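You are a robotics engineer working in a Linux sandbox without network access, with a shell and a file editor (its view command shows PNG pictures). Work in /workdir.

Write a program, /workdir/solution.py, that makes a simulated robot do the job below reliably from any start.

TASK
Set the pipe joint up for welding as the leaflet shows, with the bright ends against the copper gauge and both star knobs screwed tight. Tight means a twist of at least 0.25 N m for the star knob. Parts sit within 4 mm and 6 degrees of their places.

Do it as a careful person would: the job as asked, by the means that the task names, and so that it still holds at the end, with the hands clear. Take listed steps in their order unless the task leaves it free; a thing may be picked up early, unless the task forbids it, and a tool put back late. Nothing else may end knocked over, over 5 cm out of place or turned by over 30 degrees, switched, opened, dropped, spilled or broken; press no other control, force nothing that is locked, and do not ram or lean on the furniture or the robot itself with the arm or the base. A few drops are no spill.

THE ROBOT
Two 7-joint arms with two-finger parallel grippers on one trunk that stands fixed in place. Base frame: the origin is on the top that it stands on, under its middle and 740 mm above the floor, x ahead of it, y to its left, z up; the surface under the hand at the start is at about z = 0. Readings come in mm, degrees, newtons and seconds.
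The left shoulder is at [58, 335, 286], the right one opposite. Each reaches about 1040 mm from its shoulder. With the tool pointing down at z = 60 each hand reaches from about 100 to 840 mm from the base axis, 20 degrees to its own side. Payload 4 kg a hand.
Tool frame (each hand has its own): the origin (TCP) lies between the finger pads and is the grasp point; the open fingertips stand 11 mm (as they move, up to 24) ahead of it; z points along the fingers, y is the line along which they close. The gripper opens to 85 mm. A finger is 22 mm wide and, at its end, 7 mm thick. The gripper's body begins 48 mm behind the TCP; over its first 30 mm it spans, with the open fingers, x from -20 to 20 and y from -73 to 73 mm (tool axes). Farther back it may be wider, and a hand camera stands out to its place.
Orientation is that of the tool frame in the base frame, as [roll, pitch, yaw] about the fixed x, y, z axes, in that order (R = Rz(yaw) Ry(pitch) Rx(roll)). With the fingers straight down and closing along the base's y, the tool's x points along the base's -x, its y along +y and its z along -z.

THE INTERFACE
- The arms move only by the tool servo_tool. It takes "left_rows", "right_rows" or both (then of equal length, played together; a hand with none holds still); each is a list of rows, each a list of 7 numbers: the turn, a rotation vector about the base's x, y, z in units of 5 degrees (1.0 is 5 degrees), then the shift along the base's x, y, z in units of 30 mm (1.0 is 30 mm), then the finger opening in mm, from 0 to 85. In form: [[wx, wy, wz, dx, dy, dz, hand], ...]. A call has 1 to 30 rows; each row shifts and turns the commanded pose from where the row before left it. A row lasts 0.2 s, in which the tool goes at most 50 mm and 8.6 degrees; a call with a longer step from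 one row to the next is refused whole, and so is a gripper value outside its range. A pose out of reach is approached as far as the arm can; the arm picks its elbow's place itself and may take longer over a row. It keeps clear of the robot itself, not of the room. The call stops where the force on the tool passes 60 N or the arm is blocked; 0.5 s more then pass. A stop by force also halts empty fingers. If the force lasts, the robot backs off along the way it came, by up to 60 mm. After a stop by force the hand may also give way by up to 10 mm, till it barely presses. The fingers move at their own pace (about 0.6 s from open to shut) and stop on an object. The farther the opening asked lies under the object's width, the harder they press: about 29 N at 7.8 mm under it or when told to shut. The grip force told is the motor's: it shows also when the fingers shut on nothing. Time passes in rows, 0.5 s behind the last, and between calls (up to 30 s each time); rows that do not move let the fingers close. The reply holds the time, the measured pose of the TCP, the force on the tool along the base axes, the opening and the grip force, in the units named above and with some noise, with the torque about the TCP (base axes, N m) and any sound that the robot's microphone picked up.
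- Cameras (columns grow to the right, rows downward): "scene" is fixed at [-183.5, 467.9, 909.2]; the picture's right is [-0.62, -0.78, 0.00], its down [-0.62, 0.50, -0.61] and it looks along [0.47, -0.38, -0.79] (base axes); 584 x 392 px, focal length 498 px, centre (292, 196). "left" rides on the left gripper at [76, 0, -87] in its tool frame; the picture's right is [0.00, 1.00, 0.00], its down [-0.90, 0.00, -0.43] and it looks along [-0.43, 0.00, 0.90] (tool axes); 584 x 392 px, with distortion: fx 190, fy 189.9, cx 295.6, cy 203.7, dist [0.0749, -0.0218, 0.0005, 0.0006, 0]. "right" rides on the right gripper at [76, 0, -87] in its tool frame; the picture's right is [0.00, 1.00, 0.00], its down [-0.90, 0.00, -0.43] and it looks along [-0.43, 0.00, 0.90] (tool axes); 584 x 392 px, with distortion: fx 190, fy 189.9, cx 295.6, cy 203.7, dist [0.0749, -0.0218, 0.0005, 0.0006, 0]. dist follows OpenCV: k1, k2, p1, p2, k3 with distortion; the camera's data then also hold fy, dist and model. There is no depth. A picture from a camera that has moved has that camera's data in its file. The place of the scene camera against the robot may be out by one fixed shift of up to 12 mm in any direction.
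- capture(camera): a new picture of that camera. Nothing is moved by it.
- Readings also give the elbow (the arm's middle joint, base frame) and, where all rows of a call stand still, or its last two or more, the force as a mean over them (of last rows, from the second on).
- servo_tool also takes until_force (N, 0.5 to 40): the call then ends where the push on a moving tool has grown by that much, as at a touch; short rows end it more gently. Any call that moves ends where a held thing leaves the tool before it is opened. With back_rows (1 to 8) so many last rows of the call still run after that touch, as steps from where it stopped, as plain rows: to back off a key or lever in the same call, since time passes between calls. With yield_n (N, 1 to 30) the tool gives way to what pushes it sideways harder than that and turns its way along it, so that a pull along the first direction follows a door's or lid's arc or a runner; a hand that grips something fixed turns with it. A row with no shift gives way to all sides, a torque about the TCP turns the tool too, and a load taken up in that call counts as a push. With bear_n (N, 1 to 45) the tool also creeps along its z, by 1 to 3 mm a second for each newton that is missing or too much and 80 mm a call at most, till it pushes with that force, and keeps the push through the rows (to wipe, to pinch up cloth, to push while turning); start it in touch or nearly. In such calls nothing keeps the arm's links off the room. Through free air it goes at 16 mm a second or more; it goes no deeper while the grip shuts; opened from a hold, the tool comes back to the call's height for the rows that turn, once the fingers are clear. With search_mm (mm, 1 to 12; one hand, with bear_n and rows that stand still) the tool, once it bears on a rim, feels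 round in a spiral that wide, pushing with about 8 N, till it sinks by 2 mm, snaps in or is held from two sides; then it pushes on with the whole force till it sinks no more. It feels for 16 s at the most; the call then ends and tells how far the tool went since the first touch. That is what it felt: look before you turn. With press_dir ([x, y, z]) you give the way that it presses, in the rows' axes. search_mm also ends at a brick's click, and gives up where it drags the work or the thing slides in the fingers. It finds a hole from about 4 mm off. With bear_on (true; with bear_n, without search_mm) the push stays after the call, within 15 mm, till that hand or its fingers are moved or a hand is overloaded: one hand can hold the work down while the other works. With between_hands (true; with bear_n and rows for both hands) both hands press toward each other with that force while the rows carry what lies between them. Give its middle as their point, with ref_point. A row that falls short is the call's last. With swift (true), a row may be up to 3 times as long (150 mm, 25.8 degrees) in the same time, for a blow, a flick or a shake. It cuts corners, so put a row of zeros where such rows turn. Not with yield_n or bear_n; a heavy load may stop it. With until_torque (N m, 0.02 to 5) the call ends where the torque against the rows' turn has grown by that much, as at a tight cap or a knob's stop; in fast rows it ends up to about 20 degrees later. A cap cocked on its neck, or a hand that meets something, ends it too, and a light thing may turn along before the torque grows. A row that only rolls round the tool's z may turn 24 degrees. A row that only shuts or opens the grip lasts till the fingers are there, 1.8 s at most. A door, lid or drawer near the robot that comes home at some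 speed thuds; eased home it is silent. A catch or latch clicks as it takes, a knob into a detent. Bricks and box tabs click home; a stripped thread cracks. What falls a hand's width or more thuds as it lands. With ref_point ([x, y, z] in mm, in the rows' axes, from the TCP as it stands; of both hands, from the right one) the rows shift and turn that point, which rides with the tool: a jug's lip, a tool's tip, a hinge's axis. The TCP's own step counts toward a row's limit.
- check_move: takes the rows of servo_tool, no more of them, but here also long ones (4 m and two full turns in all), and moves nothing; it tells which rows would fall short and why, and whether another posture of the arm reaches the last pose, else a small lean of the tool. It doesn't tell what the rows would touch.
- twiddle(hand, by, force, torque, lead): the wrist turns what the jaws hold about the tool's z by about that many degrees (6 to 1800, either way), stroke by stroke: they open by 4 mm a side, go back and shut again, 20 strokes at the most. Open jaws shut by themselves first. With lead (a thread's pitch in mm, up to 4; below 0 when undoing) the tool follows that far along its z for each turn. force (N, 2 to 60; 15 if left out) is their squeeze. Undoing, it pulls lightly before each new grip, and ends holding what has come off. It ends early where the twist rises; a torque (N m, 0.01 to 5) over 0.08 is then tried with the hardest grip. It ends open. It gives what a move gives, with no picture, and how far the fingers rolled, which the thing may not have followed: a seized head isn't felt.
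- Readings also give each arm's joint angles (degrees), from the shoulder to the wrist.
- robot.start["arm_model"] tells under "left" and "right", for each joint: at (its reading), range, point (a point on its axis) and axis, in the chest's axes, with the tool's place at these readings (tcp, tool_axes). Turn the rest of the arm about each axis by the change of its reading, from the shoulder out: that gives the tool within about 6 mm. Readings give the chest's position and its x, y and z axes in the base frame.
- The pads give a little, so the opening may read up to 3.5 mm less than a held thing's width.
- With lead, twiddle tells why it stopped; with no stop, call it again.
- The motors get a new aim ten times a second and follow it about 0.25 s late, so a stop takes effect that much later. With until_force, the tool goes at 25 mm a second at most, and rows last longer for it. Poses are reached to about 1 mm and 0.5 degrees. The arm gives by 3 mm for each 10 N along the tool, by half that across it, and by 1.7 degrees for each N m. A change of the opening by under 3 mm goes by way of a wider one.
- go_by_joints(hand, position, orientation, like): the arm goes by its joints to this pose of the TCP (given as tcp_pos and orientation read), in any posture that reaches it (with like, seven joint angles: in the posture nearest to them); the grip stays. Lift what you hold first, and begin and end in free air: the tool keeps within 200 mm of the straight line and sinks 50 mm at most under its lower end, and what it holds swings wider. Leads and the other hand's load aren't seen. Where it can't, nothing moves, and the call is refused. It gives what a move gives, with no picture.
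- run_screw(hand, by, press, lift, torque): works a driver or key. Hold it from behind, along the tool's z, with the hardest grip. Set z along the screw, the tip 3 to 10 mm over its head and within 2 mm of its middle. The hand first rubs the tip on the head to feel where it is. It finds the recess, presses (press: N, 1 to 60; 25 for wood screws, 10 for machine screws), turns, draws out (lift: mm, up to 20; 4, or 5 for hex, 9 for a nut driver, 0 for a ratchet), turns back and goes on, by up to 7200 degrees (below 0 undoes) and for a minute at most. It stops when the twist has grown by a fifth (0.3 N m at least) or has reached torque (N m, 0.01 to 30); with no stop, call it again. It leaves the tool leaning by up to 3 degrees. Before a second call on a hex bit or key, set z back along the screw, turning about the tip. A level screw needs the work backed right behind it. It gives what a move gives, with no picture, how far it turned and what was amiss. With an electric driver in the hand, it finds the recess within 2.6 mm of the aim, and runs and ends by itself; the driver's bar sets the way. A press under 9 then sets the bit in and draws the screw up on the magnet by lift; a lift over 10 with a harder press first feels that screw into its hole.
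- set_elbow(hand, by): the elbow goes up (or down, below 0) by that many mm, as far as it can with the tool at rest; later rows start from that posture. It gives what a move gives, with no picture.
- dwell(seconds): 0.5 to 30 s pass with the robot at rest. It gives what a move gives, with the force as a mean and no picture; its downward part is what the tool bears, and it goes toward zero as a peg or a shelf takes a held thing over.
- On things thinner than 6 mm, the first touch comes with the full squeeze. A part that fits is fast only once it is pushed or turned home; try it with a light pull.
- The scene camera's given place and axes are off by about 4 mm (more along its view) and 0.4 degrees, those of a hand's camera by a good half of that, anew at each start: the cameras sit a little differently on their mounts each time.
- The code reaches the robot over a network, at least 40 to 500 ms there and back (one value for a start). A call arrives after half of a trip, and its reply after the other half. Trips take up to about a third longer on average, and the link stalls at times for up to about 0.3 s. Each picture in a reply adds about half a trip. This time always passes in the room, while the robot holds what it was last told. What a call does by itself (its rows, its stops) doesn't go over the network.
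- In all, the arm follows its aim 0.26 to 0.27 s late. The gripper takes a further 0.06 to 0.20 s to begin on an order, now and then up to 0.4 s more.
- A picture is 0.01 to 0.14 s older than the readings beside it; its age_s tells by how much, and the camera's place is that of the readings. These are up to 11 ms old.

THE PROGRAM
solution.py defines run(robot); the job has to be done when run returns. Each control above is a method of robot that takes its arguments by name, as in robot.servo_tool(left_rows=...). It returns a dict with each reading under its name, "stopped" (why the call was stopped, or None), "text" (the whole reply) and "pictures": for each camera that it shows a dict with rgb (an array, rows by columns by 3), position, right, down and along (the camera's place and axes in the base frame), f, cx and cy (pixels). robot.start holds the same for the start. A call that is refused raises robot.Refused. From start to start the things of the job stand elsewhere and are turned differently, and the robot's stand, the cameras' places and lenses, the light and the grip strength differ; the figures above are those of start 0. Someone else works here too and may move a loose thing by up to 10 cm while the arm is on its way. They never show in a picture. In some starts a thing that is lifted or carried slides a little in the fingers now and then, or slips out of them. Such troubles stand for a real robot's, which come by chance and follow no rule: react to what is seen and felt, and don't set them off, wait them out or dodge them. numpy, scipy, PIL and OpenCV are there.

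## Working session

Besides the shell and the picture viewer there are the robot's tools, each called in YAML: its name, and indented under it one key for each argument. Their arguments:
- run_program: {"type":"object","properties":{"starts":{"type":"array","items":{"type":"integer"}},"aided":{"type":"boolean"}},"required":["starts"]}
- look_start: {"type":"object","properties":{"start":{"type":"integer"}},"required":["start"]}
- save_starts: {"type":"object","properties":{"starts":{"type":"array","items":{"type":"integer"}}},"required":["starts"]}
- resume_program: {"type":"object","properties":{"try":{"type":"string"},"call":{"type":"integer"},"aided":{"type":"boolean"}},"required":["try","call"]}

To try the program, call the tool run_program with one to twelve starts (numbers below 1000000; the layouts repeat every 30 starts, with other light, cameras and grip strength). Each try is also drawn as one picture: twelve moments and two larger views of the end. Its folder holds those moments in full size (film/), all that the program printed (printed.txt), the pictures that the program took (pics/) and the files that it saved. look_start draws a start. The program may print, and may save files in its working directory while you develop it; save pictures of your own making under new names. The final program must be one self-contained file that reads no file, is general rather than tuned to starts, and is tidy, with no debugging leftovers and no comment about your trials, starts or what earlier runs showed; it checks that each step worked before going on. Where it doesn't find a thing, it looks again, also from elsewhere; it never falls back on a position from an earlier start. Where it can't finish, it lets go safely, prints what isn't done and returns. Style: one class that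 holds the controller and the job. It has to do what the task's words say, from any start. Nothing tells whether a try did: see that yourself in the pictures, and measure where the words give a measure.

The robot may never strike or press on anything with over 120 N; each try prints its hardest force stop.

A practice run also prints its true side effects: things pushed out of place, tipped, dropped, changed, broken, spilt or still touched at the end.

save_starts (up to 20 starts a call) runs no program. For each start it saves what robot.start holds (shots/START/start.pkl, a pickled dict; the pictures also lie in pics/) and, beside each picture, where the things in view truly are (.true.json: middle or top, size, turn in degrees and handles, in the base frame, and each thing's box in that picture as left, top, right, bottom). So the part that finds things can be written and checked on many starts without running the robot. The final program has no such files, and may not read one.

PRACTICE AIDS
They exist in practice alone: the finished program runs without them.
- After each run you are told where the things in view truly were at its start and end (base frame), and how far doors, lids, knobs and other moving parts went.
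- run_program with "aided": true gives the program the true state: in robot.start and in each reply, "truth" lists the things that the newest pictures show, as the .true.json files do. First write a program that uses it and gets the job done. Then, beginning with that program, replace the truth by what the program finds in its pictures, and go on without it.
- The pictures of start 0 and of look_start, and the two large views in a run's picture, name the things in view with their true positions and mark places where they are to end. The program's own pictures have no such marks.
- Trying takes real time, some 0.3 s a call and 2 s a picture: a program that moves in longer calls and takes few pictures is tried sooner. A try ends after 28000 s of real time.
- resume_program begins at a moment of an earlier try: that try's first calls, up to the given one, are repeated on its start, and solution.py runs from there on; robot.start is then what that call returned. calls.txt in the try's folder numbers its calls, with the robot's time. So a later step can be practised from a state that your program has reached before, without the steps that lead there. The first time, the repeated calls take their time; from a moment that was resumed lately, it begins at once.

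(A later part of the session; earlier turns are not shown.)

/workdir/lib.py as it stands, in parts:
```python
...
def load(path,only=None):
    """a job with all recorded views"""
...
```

View /workdir/runs/011_start13/film.png

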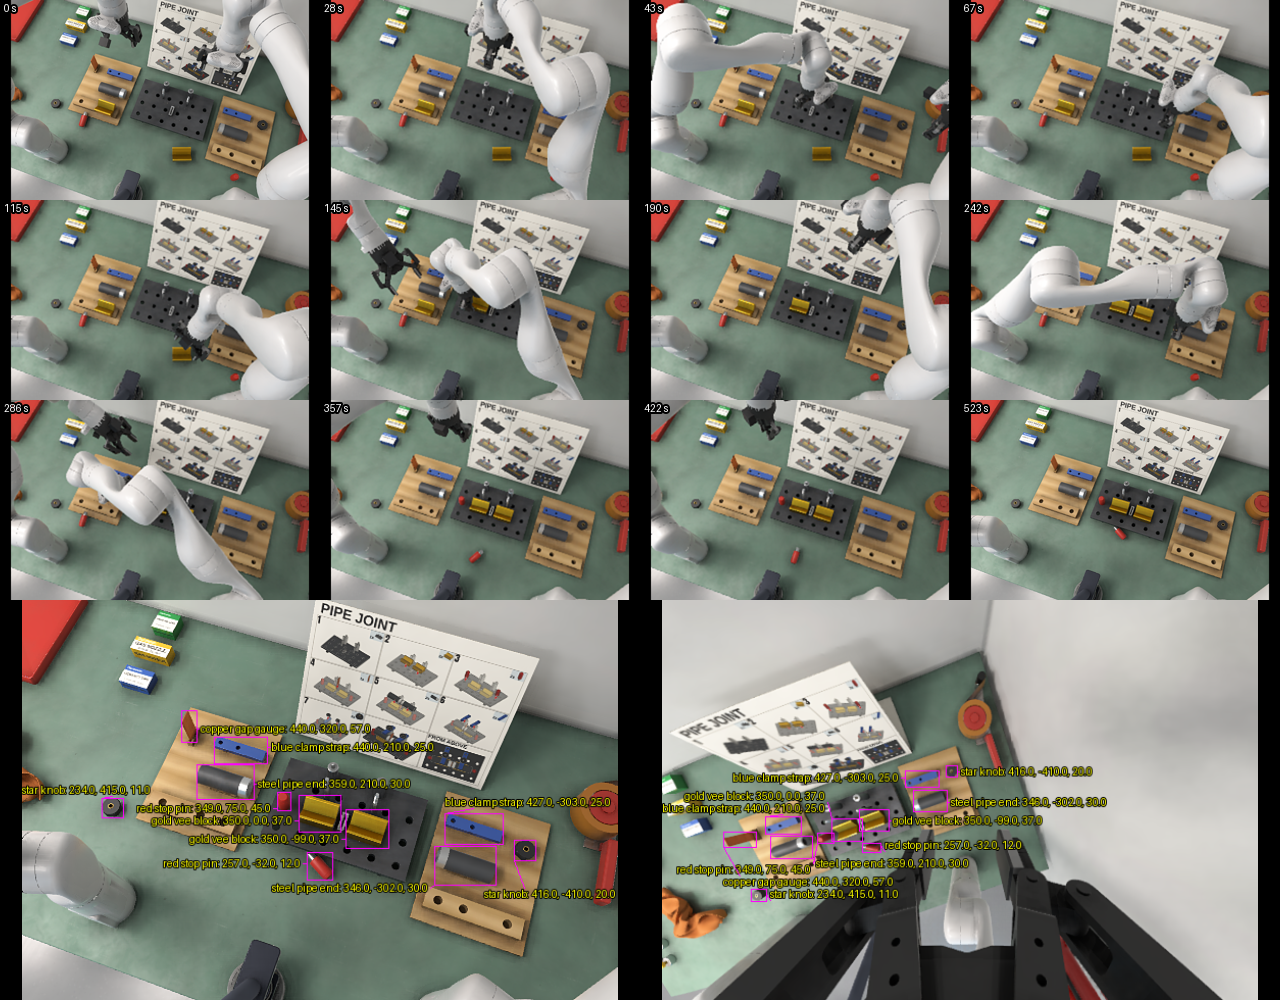

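```bash
cd /workdir && W=170 ./lg 011 3 | head -120; cat tab.py; ls shots | tr '\n' ' '
```

```text
[87 v18 c40] calibrated [14, 9, 15, 16, 15, 16] [0.9 -1.5 -0. 0. 0. -0.1 -0.4 0.1 0.7 -0.1 -0.2 -0.1 0.1 1.8 -3.1 -0.1 0. 0.2] 0.18 [350.9 -50.5 30. ] -0.0546299135377799
[87 v18 c40] found vee block [200.1 6.8 31.2] 0.88
[87 v18 c40] found vee block [185.2 -313.5 31.1] 0.86
[87 v18 c40] found stop pin [188. 173.8 11.1] 0.92
[87 v18 c40] found stop pin [531.1 -322.6 39.4] 0.8
[87 v18 c40] found gauge [441.4 321.5 51.6] 0.81
[87 v18 c40] found pipe [360. -310.9 30.1] 0.89
[87 v18 c40] found pipe [360.4 209.1 30.4] 0.81
[87 v18 c40] found clamp strap [440.5 -310.5 25.2] 0.98
[87 v18 c40] found clamp strap [441.2 209.7 25. ] 0.91
[87 v18 c40] found star knob [332.5 321.8 18.9] 0.83
[87 v18 c40] found star knob [506. -387. 19.4] 0.82
[126 v20 c44] locate vee block [200.1 6.8 31.2] [(([199.8, 6. , 30.5]), 0.79)]
[126 v20 c44] plan vee block left True [3. 0.2 0.9] 50 68 [0.2 0.2 -1. ] [0. 0.3 -1. ] [79.8 37.5 0. 113.9 17.8 38.9 38.3] [56.3 45.9 0. 89.1 9.8 57.9 27.6]
[147 v21 c53] last look [1.1 0.4] 0.74
[151 v21 c55] gripped 49.7 39.0 [0.4 -0.3 -0.3] [-0.9, 0.0, 0.5]
[161 v23 c62] in hand 2 0.71 (([-0.5, -0.5, 2. ]), ([0.1, 0.4, -0.1]))
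[161 v23 c62] holes 26 22
[173 v23 c69] touch [-0.1 1. -0.2] [0.1, 0.4, -2.3] True
[174 v23 c70] pressed [0.2 0.7 -1.1] [0.3, 1.3, 4.1]
[179 v25 c75] verify vee block [67. 54. 51.] [0.4 0.3 -0.8] 0.2
[193 v27 c82] locate vee block [185.2 -313.5 31.1] [(([185.3, -312.1, 31.8]), 0.88)]
[193 v27 c82] plan vee block right True [2.1 1.6 1.4] 50 68 [-0.3 0.4 -0.9] [-0. -0.5 -0.9] [-31.3 35.9 0. 141.6 -24.5 31.8 -1.8] [54.8 47.4 0. 94.2 18.5 64.9 23.3]
[210 v28 c89] last look [1. 0.3] 0.79
[214 v28 c91] gripped 50.2 39.0 [-1. -0.5 0.1] [0.0, -0.1, 0.3]
[230 v30 c100] in hand 2 0.55 (([-1.1, 0.5, 3.9]), ([-0.2, 2.6, 0.6]))
[230 v30 c100] holes 14 10
[244 v30 c107] touch [0.4 -0.3 0.1] [0.4, -1.0, -2.2] True
[245 v30 c108] pressed [0.3 -0.2 -0.2] [-2.2, -1.3, 4.9]
[250 v32 c113] verify vee block [94. 89. 7.] [0.6 0. -0.6] 1.1
[263 v34 c118] locate stop pin [188. 173.8 11.1] [(([187.8, 173.4, 11.9]), 0.93)]
[263 v34 c118] plan stop pin right False [2.1 0. 0.5] 24 42 [-0. -0. -1.] [0. -0. -1.] [76. 47.2 0. 90.9 -0.1 41.9 105.5] [70.9 32.2 0. 133.2 0. 14.6 -10.9]
[281 v35 c125] last look [0.4 0.6] 0.94
[285 v35 c127] gripped 23.7 38.7 [-0.7 0.9 0.3] [-0.3, 0.1, -0.3]
[295 v35 c130] STOP go_by_joints stopped (right hand): the held thing left the tool
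[295 v35 c130] TROUBLE the right arm was stopped on its way: stopped (right hand): the held thing left the tool
[306 v37 c136] locate stop pin [158. -45. 25.] [(([166. , -39.3, 12.5]), 0.91)]
[306 v37 c136] plan stop pin right True [2.1 1.6 3.6] 24 42 [-0.3 -0.6 -0.7] [0.5 -0.5 -0.7] [68. 59.1 0. 85.2 -1.9 80.5 -1.5] [77.5 58.2 0. 75.9 37.6 77.4 -141.6]
[317 v38 c143] last look [0.5 1. ] 0.9
[321 v38 c145] gripped 24.0 38.6 [0.9 -0.3 -0.7] [-0.7, 0.4, 0.2]
[337 v40 c152] in hand 2 0.78 (([0.2, 0. , 2.6]), ([0. , -0.1, 0. ]))
[337 v40 c152] holes 14 14
[348 v40 c159] touch [0. -0.1 -0.6] [0.7, 0.0, -0.2] True
[349 v40 c160] pressed [-0.1 -0. -0.7] [-2.1, -1.5, 7.9]
[354 v42 c165] verify stop pin [99. 94. 31.] [0. -0.1 -0.2] 0.2
[368 v44 c171] locate stop pin [531.1 -322.6 39.4] [(([530.4, -322.3, 39.8]), 0.88)]
[368 v44 c171] plan stop pin right True [1.9 0. 0. ] 24 42 [0. -0. -1.] [-0. 0. -1.] [1.1 39.5 0. 100.9 0.3 39.1 -25.3] [28. 26.5 0. 126.7 -0. 26.7 -73. ]
[377 v45 c177] last look [0.5 0. ] 0.9
[381 v45 c179] gripped 23.8 38.5 [0.4 -1.3 -0.4] [-1.5, -0.5, 0.1]
[396 v47 c187] in hand 2 0.81 (([0.2, 0.1, 0.2]), ([0.1, -0.4, -0. ]))
[396 v47 c187] holes 7 6
[402 v47 c190] touch [0. -0. 1.] [0.4, -0.6, -2.5] True
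[404 v47 c191] pressed [0.3 0.2 0.7] [0.0, 0.1, 5.1]
[408 v49 c196] verify stop pin [103. 90. 48.] [0.7 0.3 0.7] 0.4
[420 v51 c202] locate gauge [441.4 321.5 51.6] [(([442.2, 320.7, 53.8]), 0.87)]
[420 v51 c202] plan gauge left True [1.5 0. 0. ] 3 21 [-0. 0. -1.] [-0. 0. -1.] [2.6 28.2 0. 113.2 1.7 40.6 -2.3] [52.6 34.1 0. 95.3 -0. 50.6 -52.5]
[430 v52 c208] last look [1.1 0.7] 0.53
[434 v52 c210] gripped 2.8 33.3 [0.5 -0.3 1.1] [-0.2, 0.9, -0.1]
[452 v54 c220] in hand 2 0.61 (([-1.1, 0.4, -2.1]), ([0.1, 1.9, 0.2]))
[452 v54 c220] holes 20 19
[461 v54 c227] touch [0.5 0. 12.5] [-0.5, 0.0, -0.5] True
[463 v54 c228] pressed [0.5 0. 4.3] [-0.2, 0.8, 0.6]
[480 v54 c229] searched [0. -0.5 -1.3] None
[485 v56 c234] verify gauge [51. 44. 27.] [-0.3 0.7 -2.2] 1.1
[500 v58 c242] locate pipe [360. -310.9 30.1] [(([360.4, -310.6, 30.3]), 0.9)]
[500 v58 c242] plan pipe right True [2.7 0.2 0.7] 42 60 [0. 0. -1.] [-0. 0. -1.] [-0.9 28.9 0. 133.2 -1.2 17.9 -88.5] [50.9 36.2 0. 101.2 -0. 42.6 39.1]
[522 v59 c252] last look [0.9 0.3] 0.91
[527 v59 c254] gripped 42.3 37.9 [-0.1 0.1 0.2] [-0.1, -0.1, -0.4]
[544 v61 c262] in hand 2 0.57 (([-1.4, 0.6, -0.8]), ([-0. , 0.6, -0.1]))
[544 v61 c262] holes 13 12
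[560 v61 c272] touch [0. -0.1 1.7] [-0.1, -0.2, -2.2] True
[562 v61 c273] pressed [0. 0.7 1.6] [-2.2, -1.2, 5.4]
[566 v63 c278] verify pipe [81. 74. 67. 51.] [0. -1. -0.8] 0.9
[582 v65 c286] locate pipe [360.4 209.1 30.4] [(([360.1, 209.3, 30.3]), 0.86)]
[582 v65 c286] plan pipe left True [2.8 0.2 0.7] 42 60 [0. -0. -1.] [-0. 0. -1.] [17.9 29.8 0. 130.5 -0.9 19.6 -107.1] [57.6 44.5 0. 83.3 -0. 52.3 32.4]
[602 v66 c295] last look [0.9 0.1] 0.88
[606 v66 c297] gripped 42.2 38.9 [-0.2 -0.2 -0.1] [0.3, -0.2, -0.9]
[623 v68 c304] in hand 2 0.75 (([0.6, -0.3, 2.3]), ([0. , 3.2, 0.3]))
[623 v68 c304] holes 12 8
[639 v68 c314] touch [-0.4 0.5 0.4] [0.4, 0.3, -2.4] True
[640 v68 c315] pressed [-0.3 0.4 0.4] [-1.6, 1.4, 4.5]
[644 v70 c320] verify pipe [66. 62. 30. 35.] [0.7 1.2 -0. ] 0.2
[658 v72 c326] locate clamp strap [440.5 -310.5 25.2] [(([440.8, -310.4, 25. ]), 0.95)]
[658 v72 c326] plan clamp strap right True [1.6 0. 0.7] 24 42 [0. 0. -1.] [-0. 0. -1.] [2.2 34.3 0. 120. -0.3 24.4 87.8] [45.1 33.8 0. 98.9 -0. 47.3 -45.2]
[667 v73 c332] last look [0.3 0.2] 1.0
[671 v73 c334] gripped 24.1 38.7 [-0.3 0.9 -0.6] [-0.5, 0.2, 0.7]
[686 v75 c341] in hand 2 0.92 (([0.8, 1. , 2.8]), ([0.3, -0.6, -0.2]))
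[686 v75 c341] holes 11 8
[698 v75 c348] touch [0.2 0.4 1. ] [0.3, -0.2, -0.8] True
[700 v75 c349] pressed [0.1 0.7 0.6] [-2.4, -1.7, 6.2]
[704 v77 c354] verify clamp strap [85. 80. 48.] [1.1 1. 0.6] 1.1
[713 v79 c358] locate clamp strap [441.2 209.7 25. ] [(([441.4, 209.3, 24.9]), 0.94)]
[713 v79 c358] plan clamp strap left True [1.7 0.2 0.7] 24 42 [0.1 -0. -1. ] [-0. 0. -1.] [18.9 34.9 0. 118.4 2.5 23.3 -110.9] [52.7 41.9 0. 82.3 -0. 55.8 -52.7]
[718 v80 c362] last look [0.6 0.1] 0.99
[722 v80 c364] gripped 24.0 38.9 [-1.5 0.3 0.5] [-0.2, -0.1, 0.1]
[738 v82 c372] in hand 2 0.87 (([1.8, 1. , -1.3]), ([0. , 0.3, 0.1]))
[738 v82 c372] holes 13 10
[748 v82 c377] touch [0.7 -0.1 0.7] [-0.1, 0.3, -1.5] True
[750 v82 c378] pressed [0.7 -0.2 0.3] [-1.1, 1.1, 5.5]
[754 v84 c383] verify clamp strap [89. 83. 29.] [0.7 0.4 -0.3] 0.6
[764 v86 c388] locate star knob [332.5 321.8 18.9] [(([331.7, 321.4, 19.1]), 0.72)]
[764 v86 c388] plan star knob left True [1.1 0.2 0.2] 38 56 [-0.1 -0.2 -1. ] [-0.1 -0.2 -1. ] [-12.2 32.9 0. 131.4 -26.4 27.2 -32.2] [34.9 29.4 0. 103.7 -20.7 43.6 -95.2]
[775 v87 c394] last look [0.8 0. ] 0.81
[780 v87 c397] gripped 37.8 38.5 [0.4 -0.4 2.9] [0.3, -0.1, -0.8]
[790 v89 c404] in hand 2 0.78 (([-0.3, 1.5, 0.1]), ([0.3, -1. , -0.1]))
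[790 v89 c404] holes 8 8
[798 v89 c409] touch [0.4 -0.1 0.5] [0.5, -0.1, -0.2] True
[800 v89 c410] pressed [0.4 -0. 0.5] [-1.1, -0.4, 7.5]
[804 v91 c415] verify star knob [76. 70. 15.] [0.2 0.1 -0.1] 0.1
[873 v91 c424] twiddle [-1.2 0.4 -2.2] 144.8 56.6 ; fingers rolled: 720.0; strokes: 5
[933 v91 c425] twiddle [-1. 0.3 -3.9] 144.3 56.6 ; fingers rolled: 720.0; strokes: 5
[994 v91 c426] twiddle [-0.9 1.2 -5.2] 143.7 56.6 ; fingers rolled: 720.0; strokes: 5
[1019 v91 c427] twiddle [-1.3 0.9 -5.6] 12.6 56.3 ; fingers rolled: 68.0; strokes: 3; stopped: the twist at the wrist rose to the torque asked for
[1023 v93 c432] verify star knob [54. 49. 37.] [0.5 -1. 2.5] 0.4
[1032 v95 c436] locate star knob [506. -387. 19.4] [(([505.6, -387.2, 19.3]), 0.79)]
[1032 v95 c436] plan star knob right True [1.8 0. 0. ] 38 56 [-0. -0. -1.] [-0. 0. -1.] [-5.8 40.4 0. 105. 3.7 35.1 75.5] [34.3 25.3 0. 108.5 -0. 46.2 -79.4]
[1037 v96 c440] last look [0.3 0. ] 0.82
[1041 v96 c442] gripped 37.9 38.8 [1. 1.7 1.3] [-0.8, -0.5, 0.6]
[1064 v96 c450] posture off left [35.6 0.4 0. 119.6 -0. 60. -62.1] [18.9 0.8 -16.5 119.3 0.2 59.8 -62.2]
[1069 v98 c454] in hand 2 0.6 (([2. , -0.1, -0.5]), ([-0.1, 1.6, -0. ]))
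import json,glob,pickle
import numpy as np
def truth(s):
    out=[]
    for c in ['scene','left','right']:
        for t in json.load(open(f'shots/{s}/pics/000_{c}.true.json'))['things']:
            if not any(o['name']==t['name'] and np.allclose(o['centre'],t['centre'],atol=2) for o in out): out.append(t)
    return out
if __name__=='__main__':
    names=['fixture plate','leaflet','fixture parts board','gold vee block','red stop pin','star knob']
    for n in names:
        print(n)
        for s in range(30):
            print(' ',s,' | '.join(f"{int(t['centre'][0])},{int(t['centre'][1])},{int(t['centre'][2])} y{int(t['yaw'])} t{t['tilt']}" for t in sorted(truth(s),key=lambda t:-t['centre'][1]) if t['name']==n))
    print(set((t['name'],tuple(t['size'])) for s in range(30) for t in truth(s)))
    print(set(k for s in range(30) for t in truth(s) for k in t))
0 1 10 11 12 13 14 15 16 17 18 19 2 20 21 22 23 24 25 26 27 28 29 3 4 5 6 7 8 9 
```

```bash
cd /workdir && ls v | head -50; ls runs/00*_start*/pics | head -40; ls pics | head
```

```text
a.png
m.png
map11.png
map2.png
map9.png
runs/002_start1/pics:
000_left.json
000_left.png
000_right.json
000_right.png
000_scene.json
000_scene.png

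runs/004_start1/pics:
000_left.json
000_left.png
000_right.json
000_right.png
000_scene.json
000_scene.png
004_left.json
004_left.png
006_left.json
006_left.png
008_left.json
008_left.png
011_left.json
011_left.png
013_left.json
013_left.png
015_left.json
015_left.png
018_left.json
018_left.png
022_left.json
022_left.png
024_left.json
024_left.png
026_left.json
026_left.png
029_left.json
029_left.png
032_left.json
032_left.png
035_left.json
```

```bash
cd /workdir && cat > t22.py <<'EOF'
import cv2,json,glob,numpy as np
# largest leaflet in the scene pictures
best=[]
for s in range(30):
    for t in json.load(open(f'shots/{s}/pics/000_scene.true.json'))['things']:
        if t['name']=='leaflet':
            b=t.get('box') or t.get('box_px'); best.append(((b[2]-b[0])*(b[3]-b[1]),s,b))
best.sort(reverse=True); print(best[:5])
ims=[]
for _,s,b in best[:2]:
    im=cv2.imread(f'shots/{s}/pics/000_scene.png')[max(int(b[1]),0):int(b[3]),max(int(b[0]),0):int(b[2])]
    ims.append(cv2.resize(im,(900,700),interpolation=cv2.INTER_CUBIC))
cv2.imwrite('v/a.png',np.hstack(ims))
EOF
python3 t22.py; ls runs/002_start1 ; ls e*.py; sed -n 1,40p e2.py
```

```text
[(41478, 13, [267, 0, 490, 186]), (39458, 18, [146, 2, 364, 183]), (36630, 3, [119, 28, 317, 213]), (36575, 14, [279, 58, 488, 233]), (33847, 0, [130, 1, 317, 182])]
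pics
e1.py
e2.py
e3.py
def run(robot):
    b=B(robot)
    def st(h,tag):
        p,R=b.pose(h); W=p-309*R[:,2]; S=np.array([58,335 if h=='left' else -335,286]); n=np.cross([0,0,1],W-S); n/=np.linalg.norm(n)
        print('   ',tag,p,'elbow',b.r[h+'_elbow'],'off',round(float(n@(b.r[h+'_elbow']-S))),np.round(b.r[h+'_joint angles']),b.r['time_s'],b.r['stopped'])
    def zero(h,n=1):
        b.r=robot.servo_tool(**{h+'_rows':[[0,0,0,0,0,0,b.open[h]]]*n}); print('   zero',b.r[h+'_tcp_pos'],b.r[h+'_orientation'],b.r['time_s'])
    h='right'
    st(h,'start')
    b.move('left',[350,400,300],DOWN); st('left','')
    b.move(h,[400,-300,230],DOWN); st(h,''); zero(h); zero(h); zero(h,5)
    b.r=robot.dwell(seconds=2); st(h,'dwell')
    b.r=robot.set_elbow(hand=h,by=200); st(h,'elbow up'); print(b.r['text'][-300:])
    for p in ([400,-300,150],[330,-330,150],[330,-330,230],[330,-330,330],[400,-450,230],[350,-100,230],[200,0,230],[400,-300,230]):
        b.move(h,p,DOWN); st(h,'')
    b.r=robot.go_by_joints(hand=h,position=[330,-330,230],orientation=[180,0,180],like=[0,0,0,110,0,70,170]); st(h,'gbj'); print(b.r['text'][-300:])
    for p in ([330,-330,150],[330,-330,330],[400,-450,230],[350,-100,230],[400,-300,230]):
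        b.move(h,p,DOWN); st(h,'')
    b.r=robot.go_by_joints(hand=h,position=[350,-300,230],orientation=[180,0,0],like=[30,20,30,110,-10,70,0]); st(h,'gbj'); print(b.r['text'][-300:])
    R=Rz(180)@DOWN
    for p in ([350,-300,150],[330,-330,330],[400,-450,230],[350,-100,230],[200,0,230]):
        b.move(h,p,R); st(h,'')
    r=robot.check_move(right_rows=[[0,0,0,0,-10,-5,85]]); print({k:v for k,v in r.items() if k!='pictures'})
    for o in (85,70,50,30,10,0):
        b.move(h,[200,0,35],R,o); zero(h,3)
        b.move(h,[200,0,0],R,o,step=2,until_force=3); print(b.r['text'][-200:] if o==85 else ''); zero(h,3); print('   F',b.r[h+'_ft_force'])
        b.move(h,[200,0,35],R,o)
```

View /workdir/v/a.png

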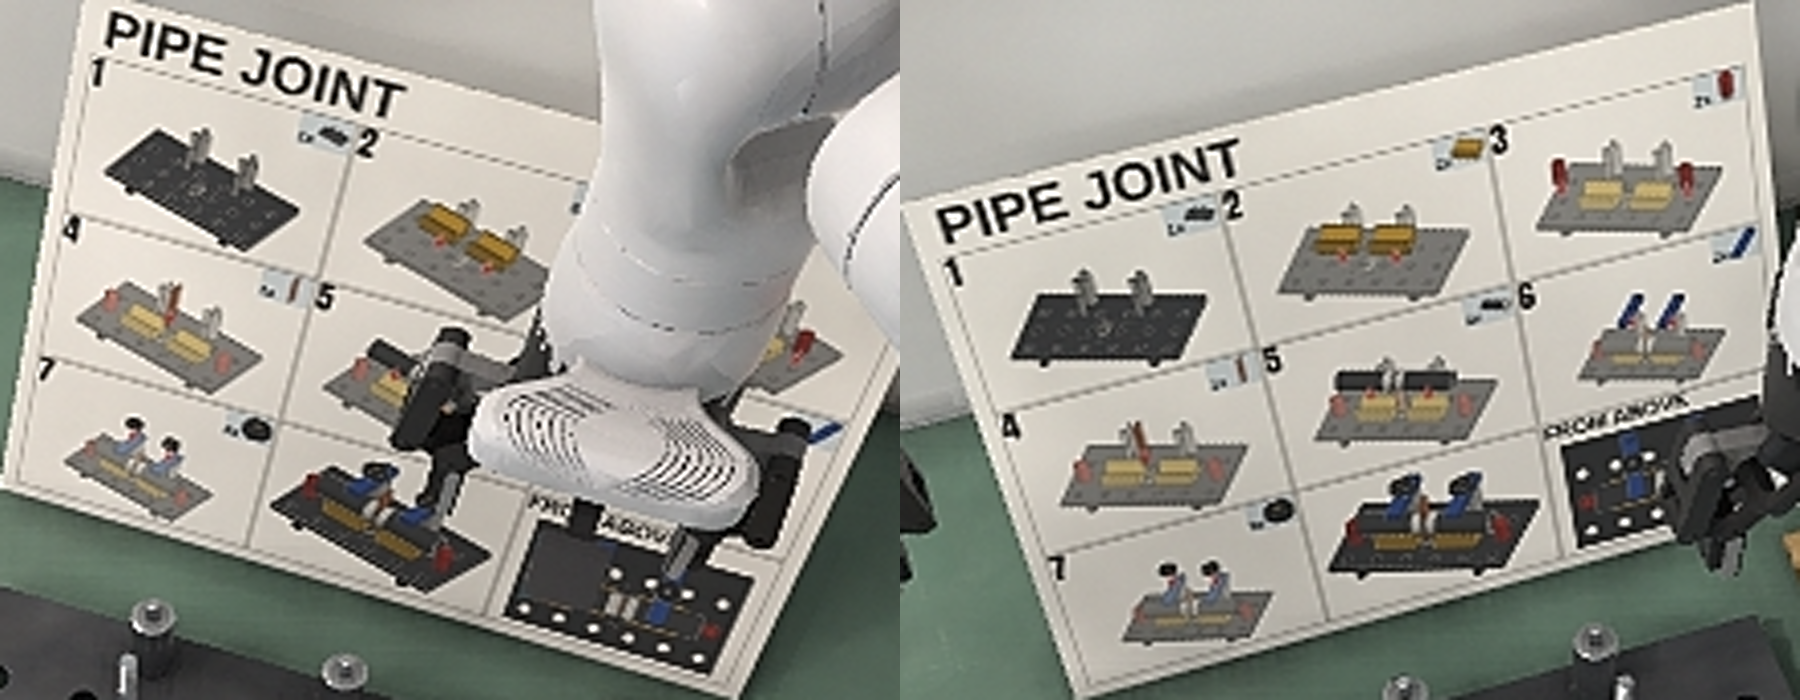

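```bash
cd /workdir && for s in 0 2 3 4 6 7 8 9 10 11 13 15; do echo "== $s"; ./lg 011 $s | awk '/ plan /{p=$5" "$6; n++} /TROUBLE/{print n, p, $0}' | cut -c1-150 | head -7; tail -1 runs/011_start$s/log.txt; done
```

```text
== 0
2 vee block [206 v28 c78] TROUBLE the vee block is no longer where it was
7 pipe left [535 v62 c244] TROUBLE the plate is not where it was
[1581 v128 c562] end; cpu 129
== 2
10 star knob [692 v84 c373] TROUBLE the right arm has no clear way
[1234 v102 c480] end; cpu 112
== 3
3 stop pin [295 v35 c130] TROUBLE the right arm was stopped on its way: stopped (right hand): the held thing left the tool
[1314 v102 c488] end; cpu 109
== 4
[1258 v100 c474] end; cpu 101
== 6
11 star knob [1031 v97 c465] TROUBLE the star knob is no longer where it was
[1313 v107 c519] end; cpu 108
== 7
3 stop pin [336 v35 c126] TROUBLE the fingers did not get round the stop pin: None
5 stop pin [436 v45 c174] TROUBLE the right arm was stopped on its way: stopped (right hand): the held thing left the tool
[1542 v107 c522] end; cpu 114
== 8
11 star knob [966 v95 c452] TROUBLE the fingers did not get round the star knob: stopped in row 8 (left hand): the force on the tool changed by as muc
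12 star knob [980 v98 c462] TROUBLE the fingers did not get round the star knob: stopped in row 8 (left hand): the force on the tool changed by as muc
[1263 v108 c515] end; cpu 118
== 9
1 vee block [165 v24 c65] TROUBLE the right arm was stopped on its way: stopped (right hand): the held thing left the tool
3 vee block [259 v32 c109] TROUBLE the left arm has no clear way
3 vee block [259 v32 c109] TROUBLE the left arm has no clear way
3 vee block [259 v32 c109] TROUBLE the left arm has no clear way
3 vee block [259 v32 c109] TROUBLE the left arm has no clear way
4 vee block [292 v35 c125] TROUBLE the right arm has no clear way
4 vee block [292 v35 c125] TROUBLE the left arm has no clear way
[642 v88 c268] end; cpu 127
== 10
6 pipe left [466 v58 c228] TROUBLE the plate is not where it was
6 pipe left [595 v78 c285] TROUBLE the plate's holes could not be measured
6 pipe left [714 v97 c337] TROUBLE the plate's holes could not be measured
6 pipe left [834 v116 c390] TROUBLE the plate's holes could not be measured
6 pipe left [954 v135 c441] TROUBLE the plate's holes could not be measured
6 pipe left [1076 v154 c494] TROUBLE the plate's holes could not be measured
6 pipe left [1199 v173 c545] TROUBLE the plate's holes could not be measured
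[1452 v211 c652] end; cpu 162
== 11
6 stop pin [517 v50 c234] TROUBLE the left hand was stopped as it rose: stopped in row 1 (left hand): the held thing left the tool
7 stop pin [547 v53 c246] TROUBLE the right arm has no clear way
[924 v74 c406] end; cpu 179
== 13
7 stop pin [435 v51 c221] TROUBLE the stop pin is no longer where it was
7 stop pin [445 v54 c227] TROUBLE no hand can take the stop pin
7 stop pin [460 v56 c231] TROUBLE no hand can take the stop pin
7 stop pin [476 v58 c235] TROUBLE no hand can take the stop pin
7 stop pin [492 v60 c239] TROUBLE no hand can take the stop pin
7 stop pin [509 v62 c243] TROUBLE no hand can take the stop pin
[523 v62 c245] end; cpu 143
== 15
4 stop pin [332 v39 c147] TROUBLE the stop pin is no longer where it was
[1312 v108 c494] end; cpu 123
```

```bash
cd /workdir && for s in 0 2 3 4 6 7 8 9 10 11 13 15; do ./lg 011 $s | awk -v s=$s '/ plan /{p=$5" "$6} /in hand/{print s, p, $0}' ; done | python3 -c "
import sys,re
for l in sys.stdin:
    n=[float(x) for x in re.findall(r'-?\d+\.\d*',l.split('in hand')[1])]
    if len(n)==7 and (max(map(abs,n[1:4]))>5 or max(map(abs,n[4:]))>7): print(l.strip()[:130])
"; cat t19.py
```

```text
7 gauge left [565 v57 c235] in hand 2 0.48 (([-0.2, -0.4, -5.5]), ([0. , -0.8, -0.2]))
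11 vee block [356 v36 c149] in hand 2 0.67 (([1.1, 0.2, 5.2]), ([0.1, 9.6, -0.1]))
11 stop pin [426 v43 c190] in hand 2 0.61 (([5.1, 0.1, 3.6]), ([-0. , -23.5, -0. ]))
11 stop pin [458 v45 c203] in hand 2 0.58 (([-6.6, -0.1, -6.1]), ([-0.2, 17.4, -0. ]))
13 vee block [214 v30 c95] in hand 2 0.64 (([14.3, -0.4, 24. ]), ([0.3, 3.3, 1.6]))
15 star knob [791 v94 c411] in hand 2 0.46 (([-1.2, -0.2, 7. ]), ([-0. , 14.8, 0. ]))
from lib import *
import sys
def hold_cases(run,s,name):
    R=read(f'runs/{run}_start{s}'); ms=R['marks']
    for i,m in enumerate(ms):
        if m[0]=='hold' and m[3]['held'][m[1]][0].startswith(name): yield m
def replay(run,s,m):
    n=m[3]['view']; j=load(f'runs/{run}_start{s}',only=(n,n+1)); restore(j,m[3]); h=m[1]
    vs=j.views[n:n+2]; j.readings=vs[1].readings
    j.inspect=lambda *a:vs[0]; j.look=lambda c:vs[1]; before=j.held[h].hold.copy()
    j.note=lambda *a:print(s,*[str(x).replace('array','') for x in a]) 
    try: views=j.measure_hold(h)
    except RuntimeError as e: views=vs
    return j,h,before,views or vs
if __name__=='__main__':
    ims=[]
    for a in sys.argv[2:]:
        s,name,k=a.split(':'); m=list(hold_cases(sys.argv[1],s,name))[int(k)]
        j,h,before,views=replay(sys.argv[1],s,m); l=j.held[h]; p=j.tool(h)@l.hold
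        ims+=[crop(v,[(l.kind,p)],middle_of(l.kind,p),(40,80)[i],(8,4)[i]//2) for i,v in enumerate(views)]
    mont.mont(ims,4,'v/m.png')
```

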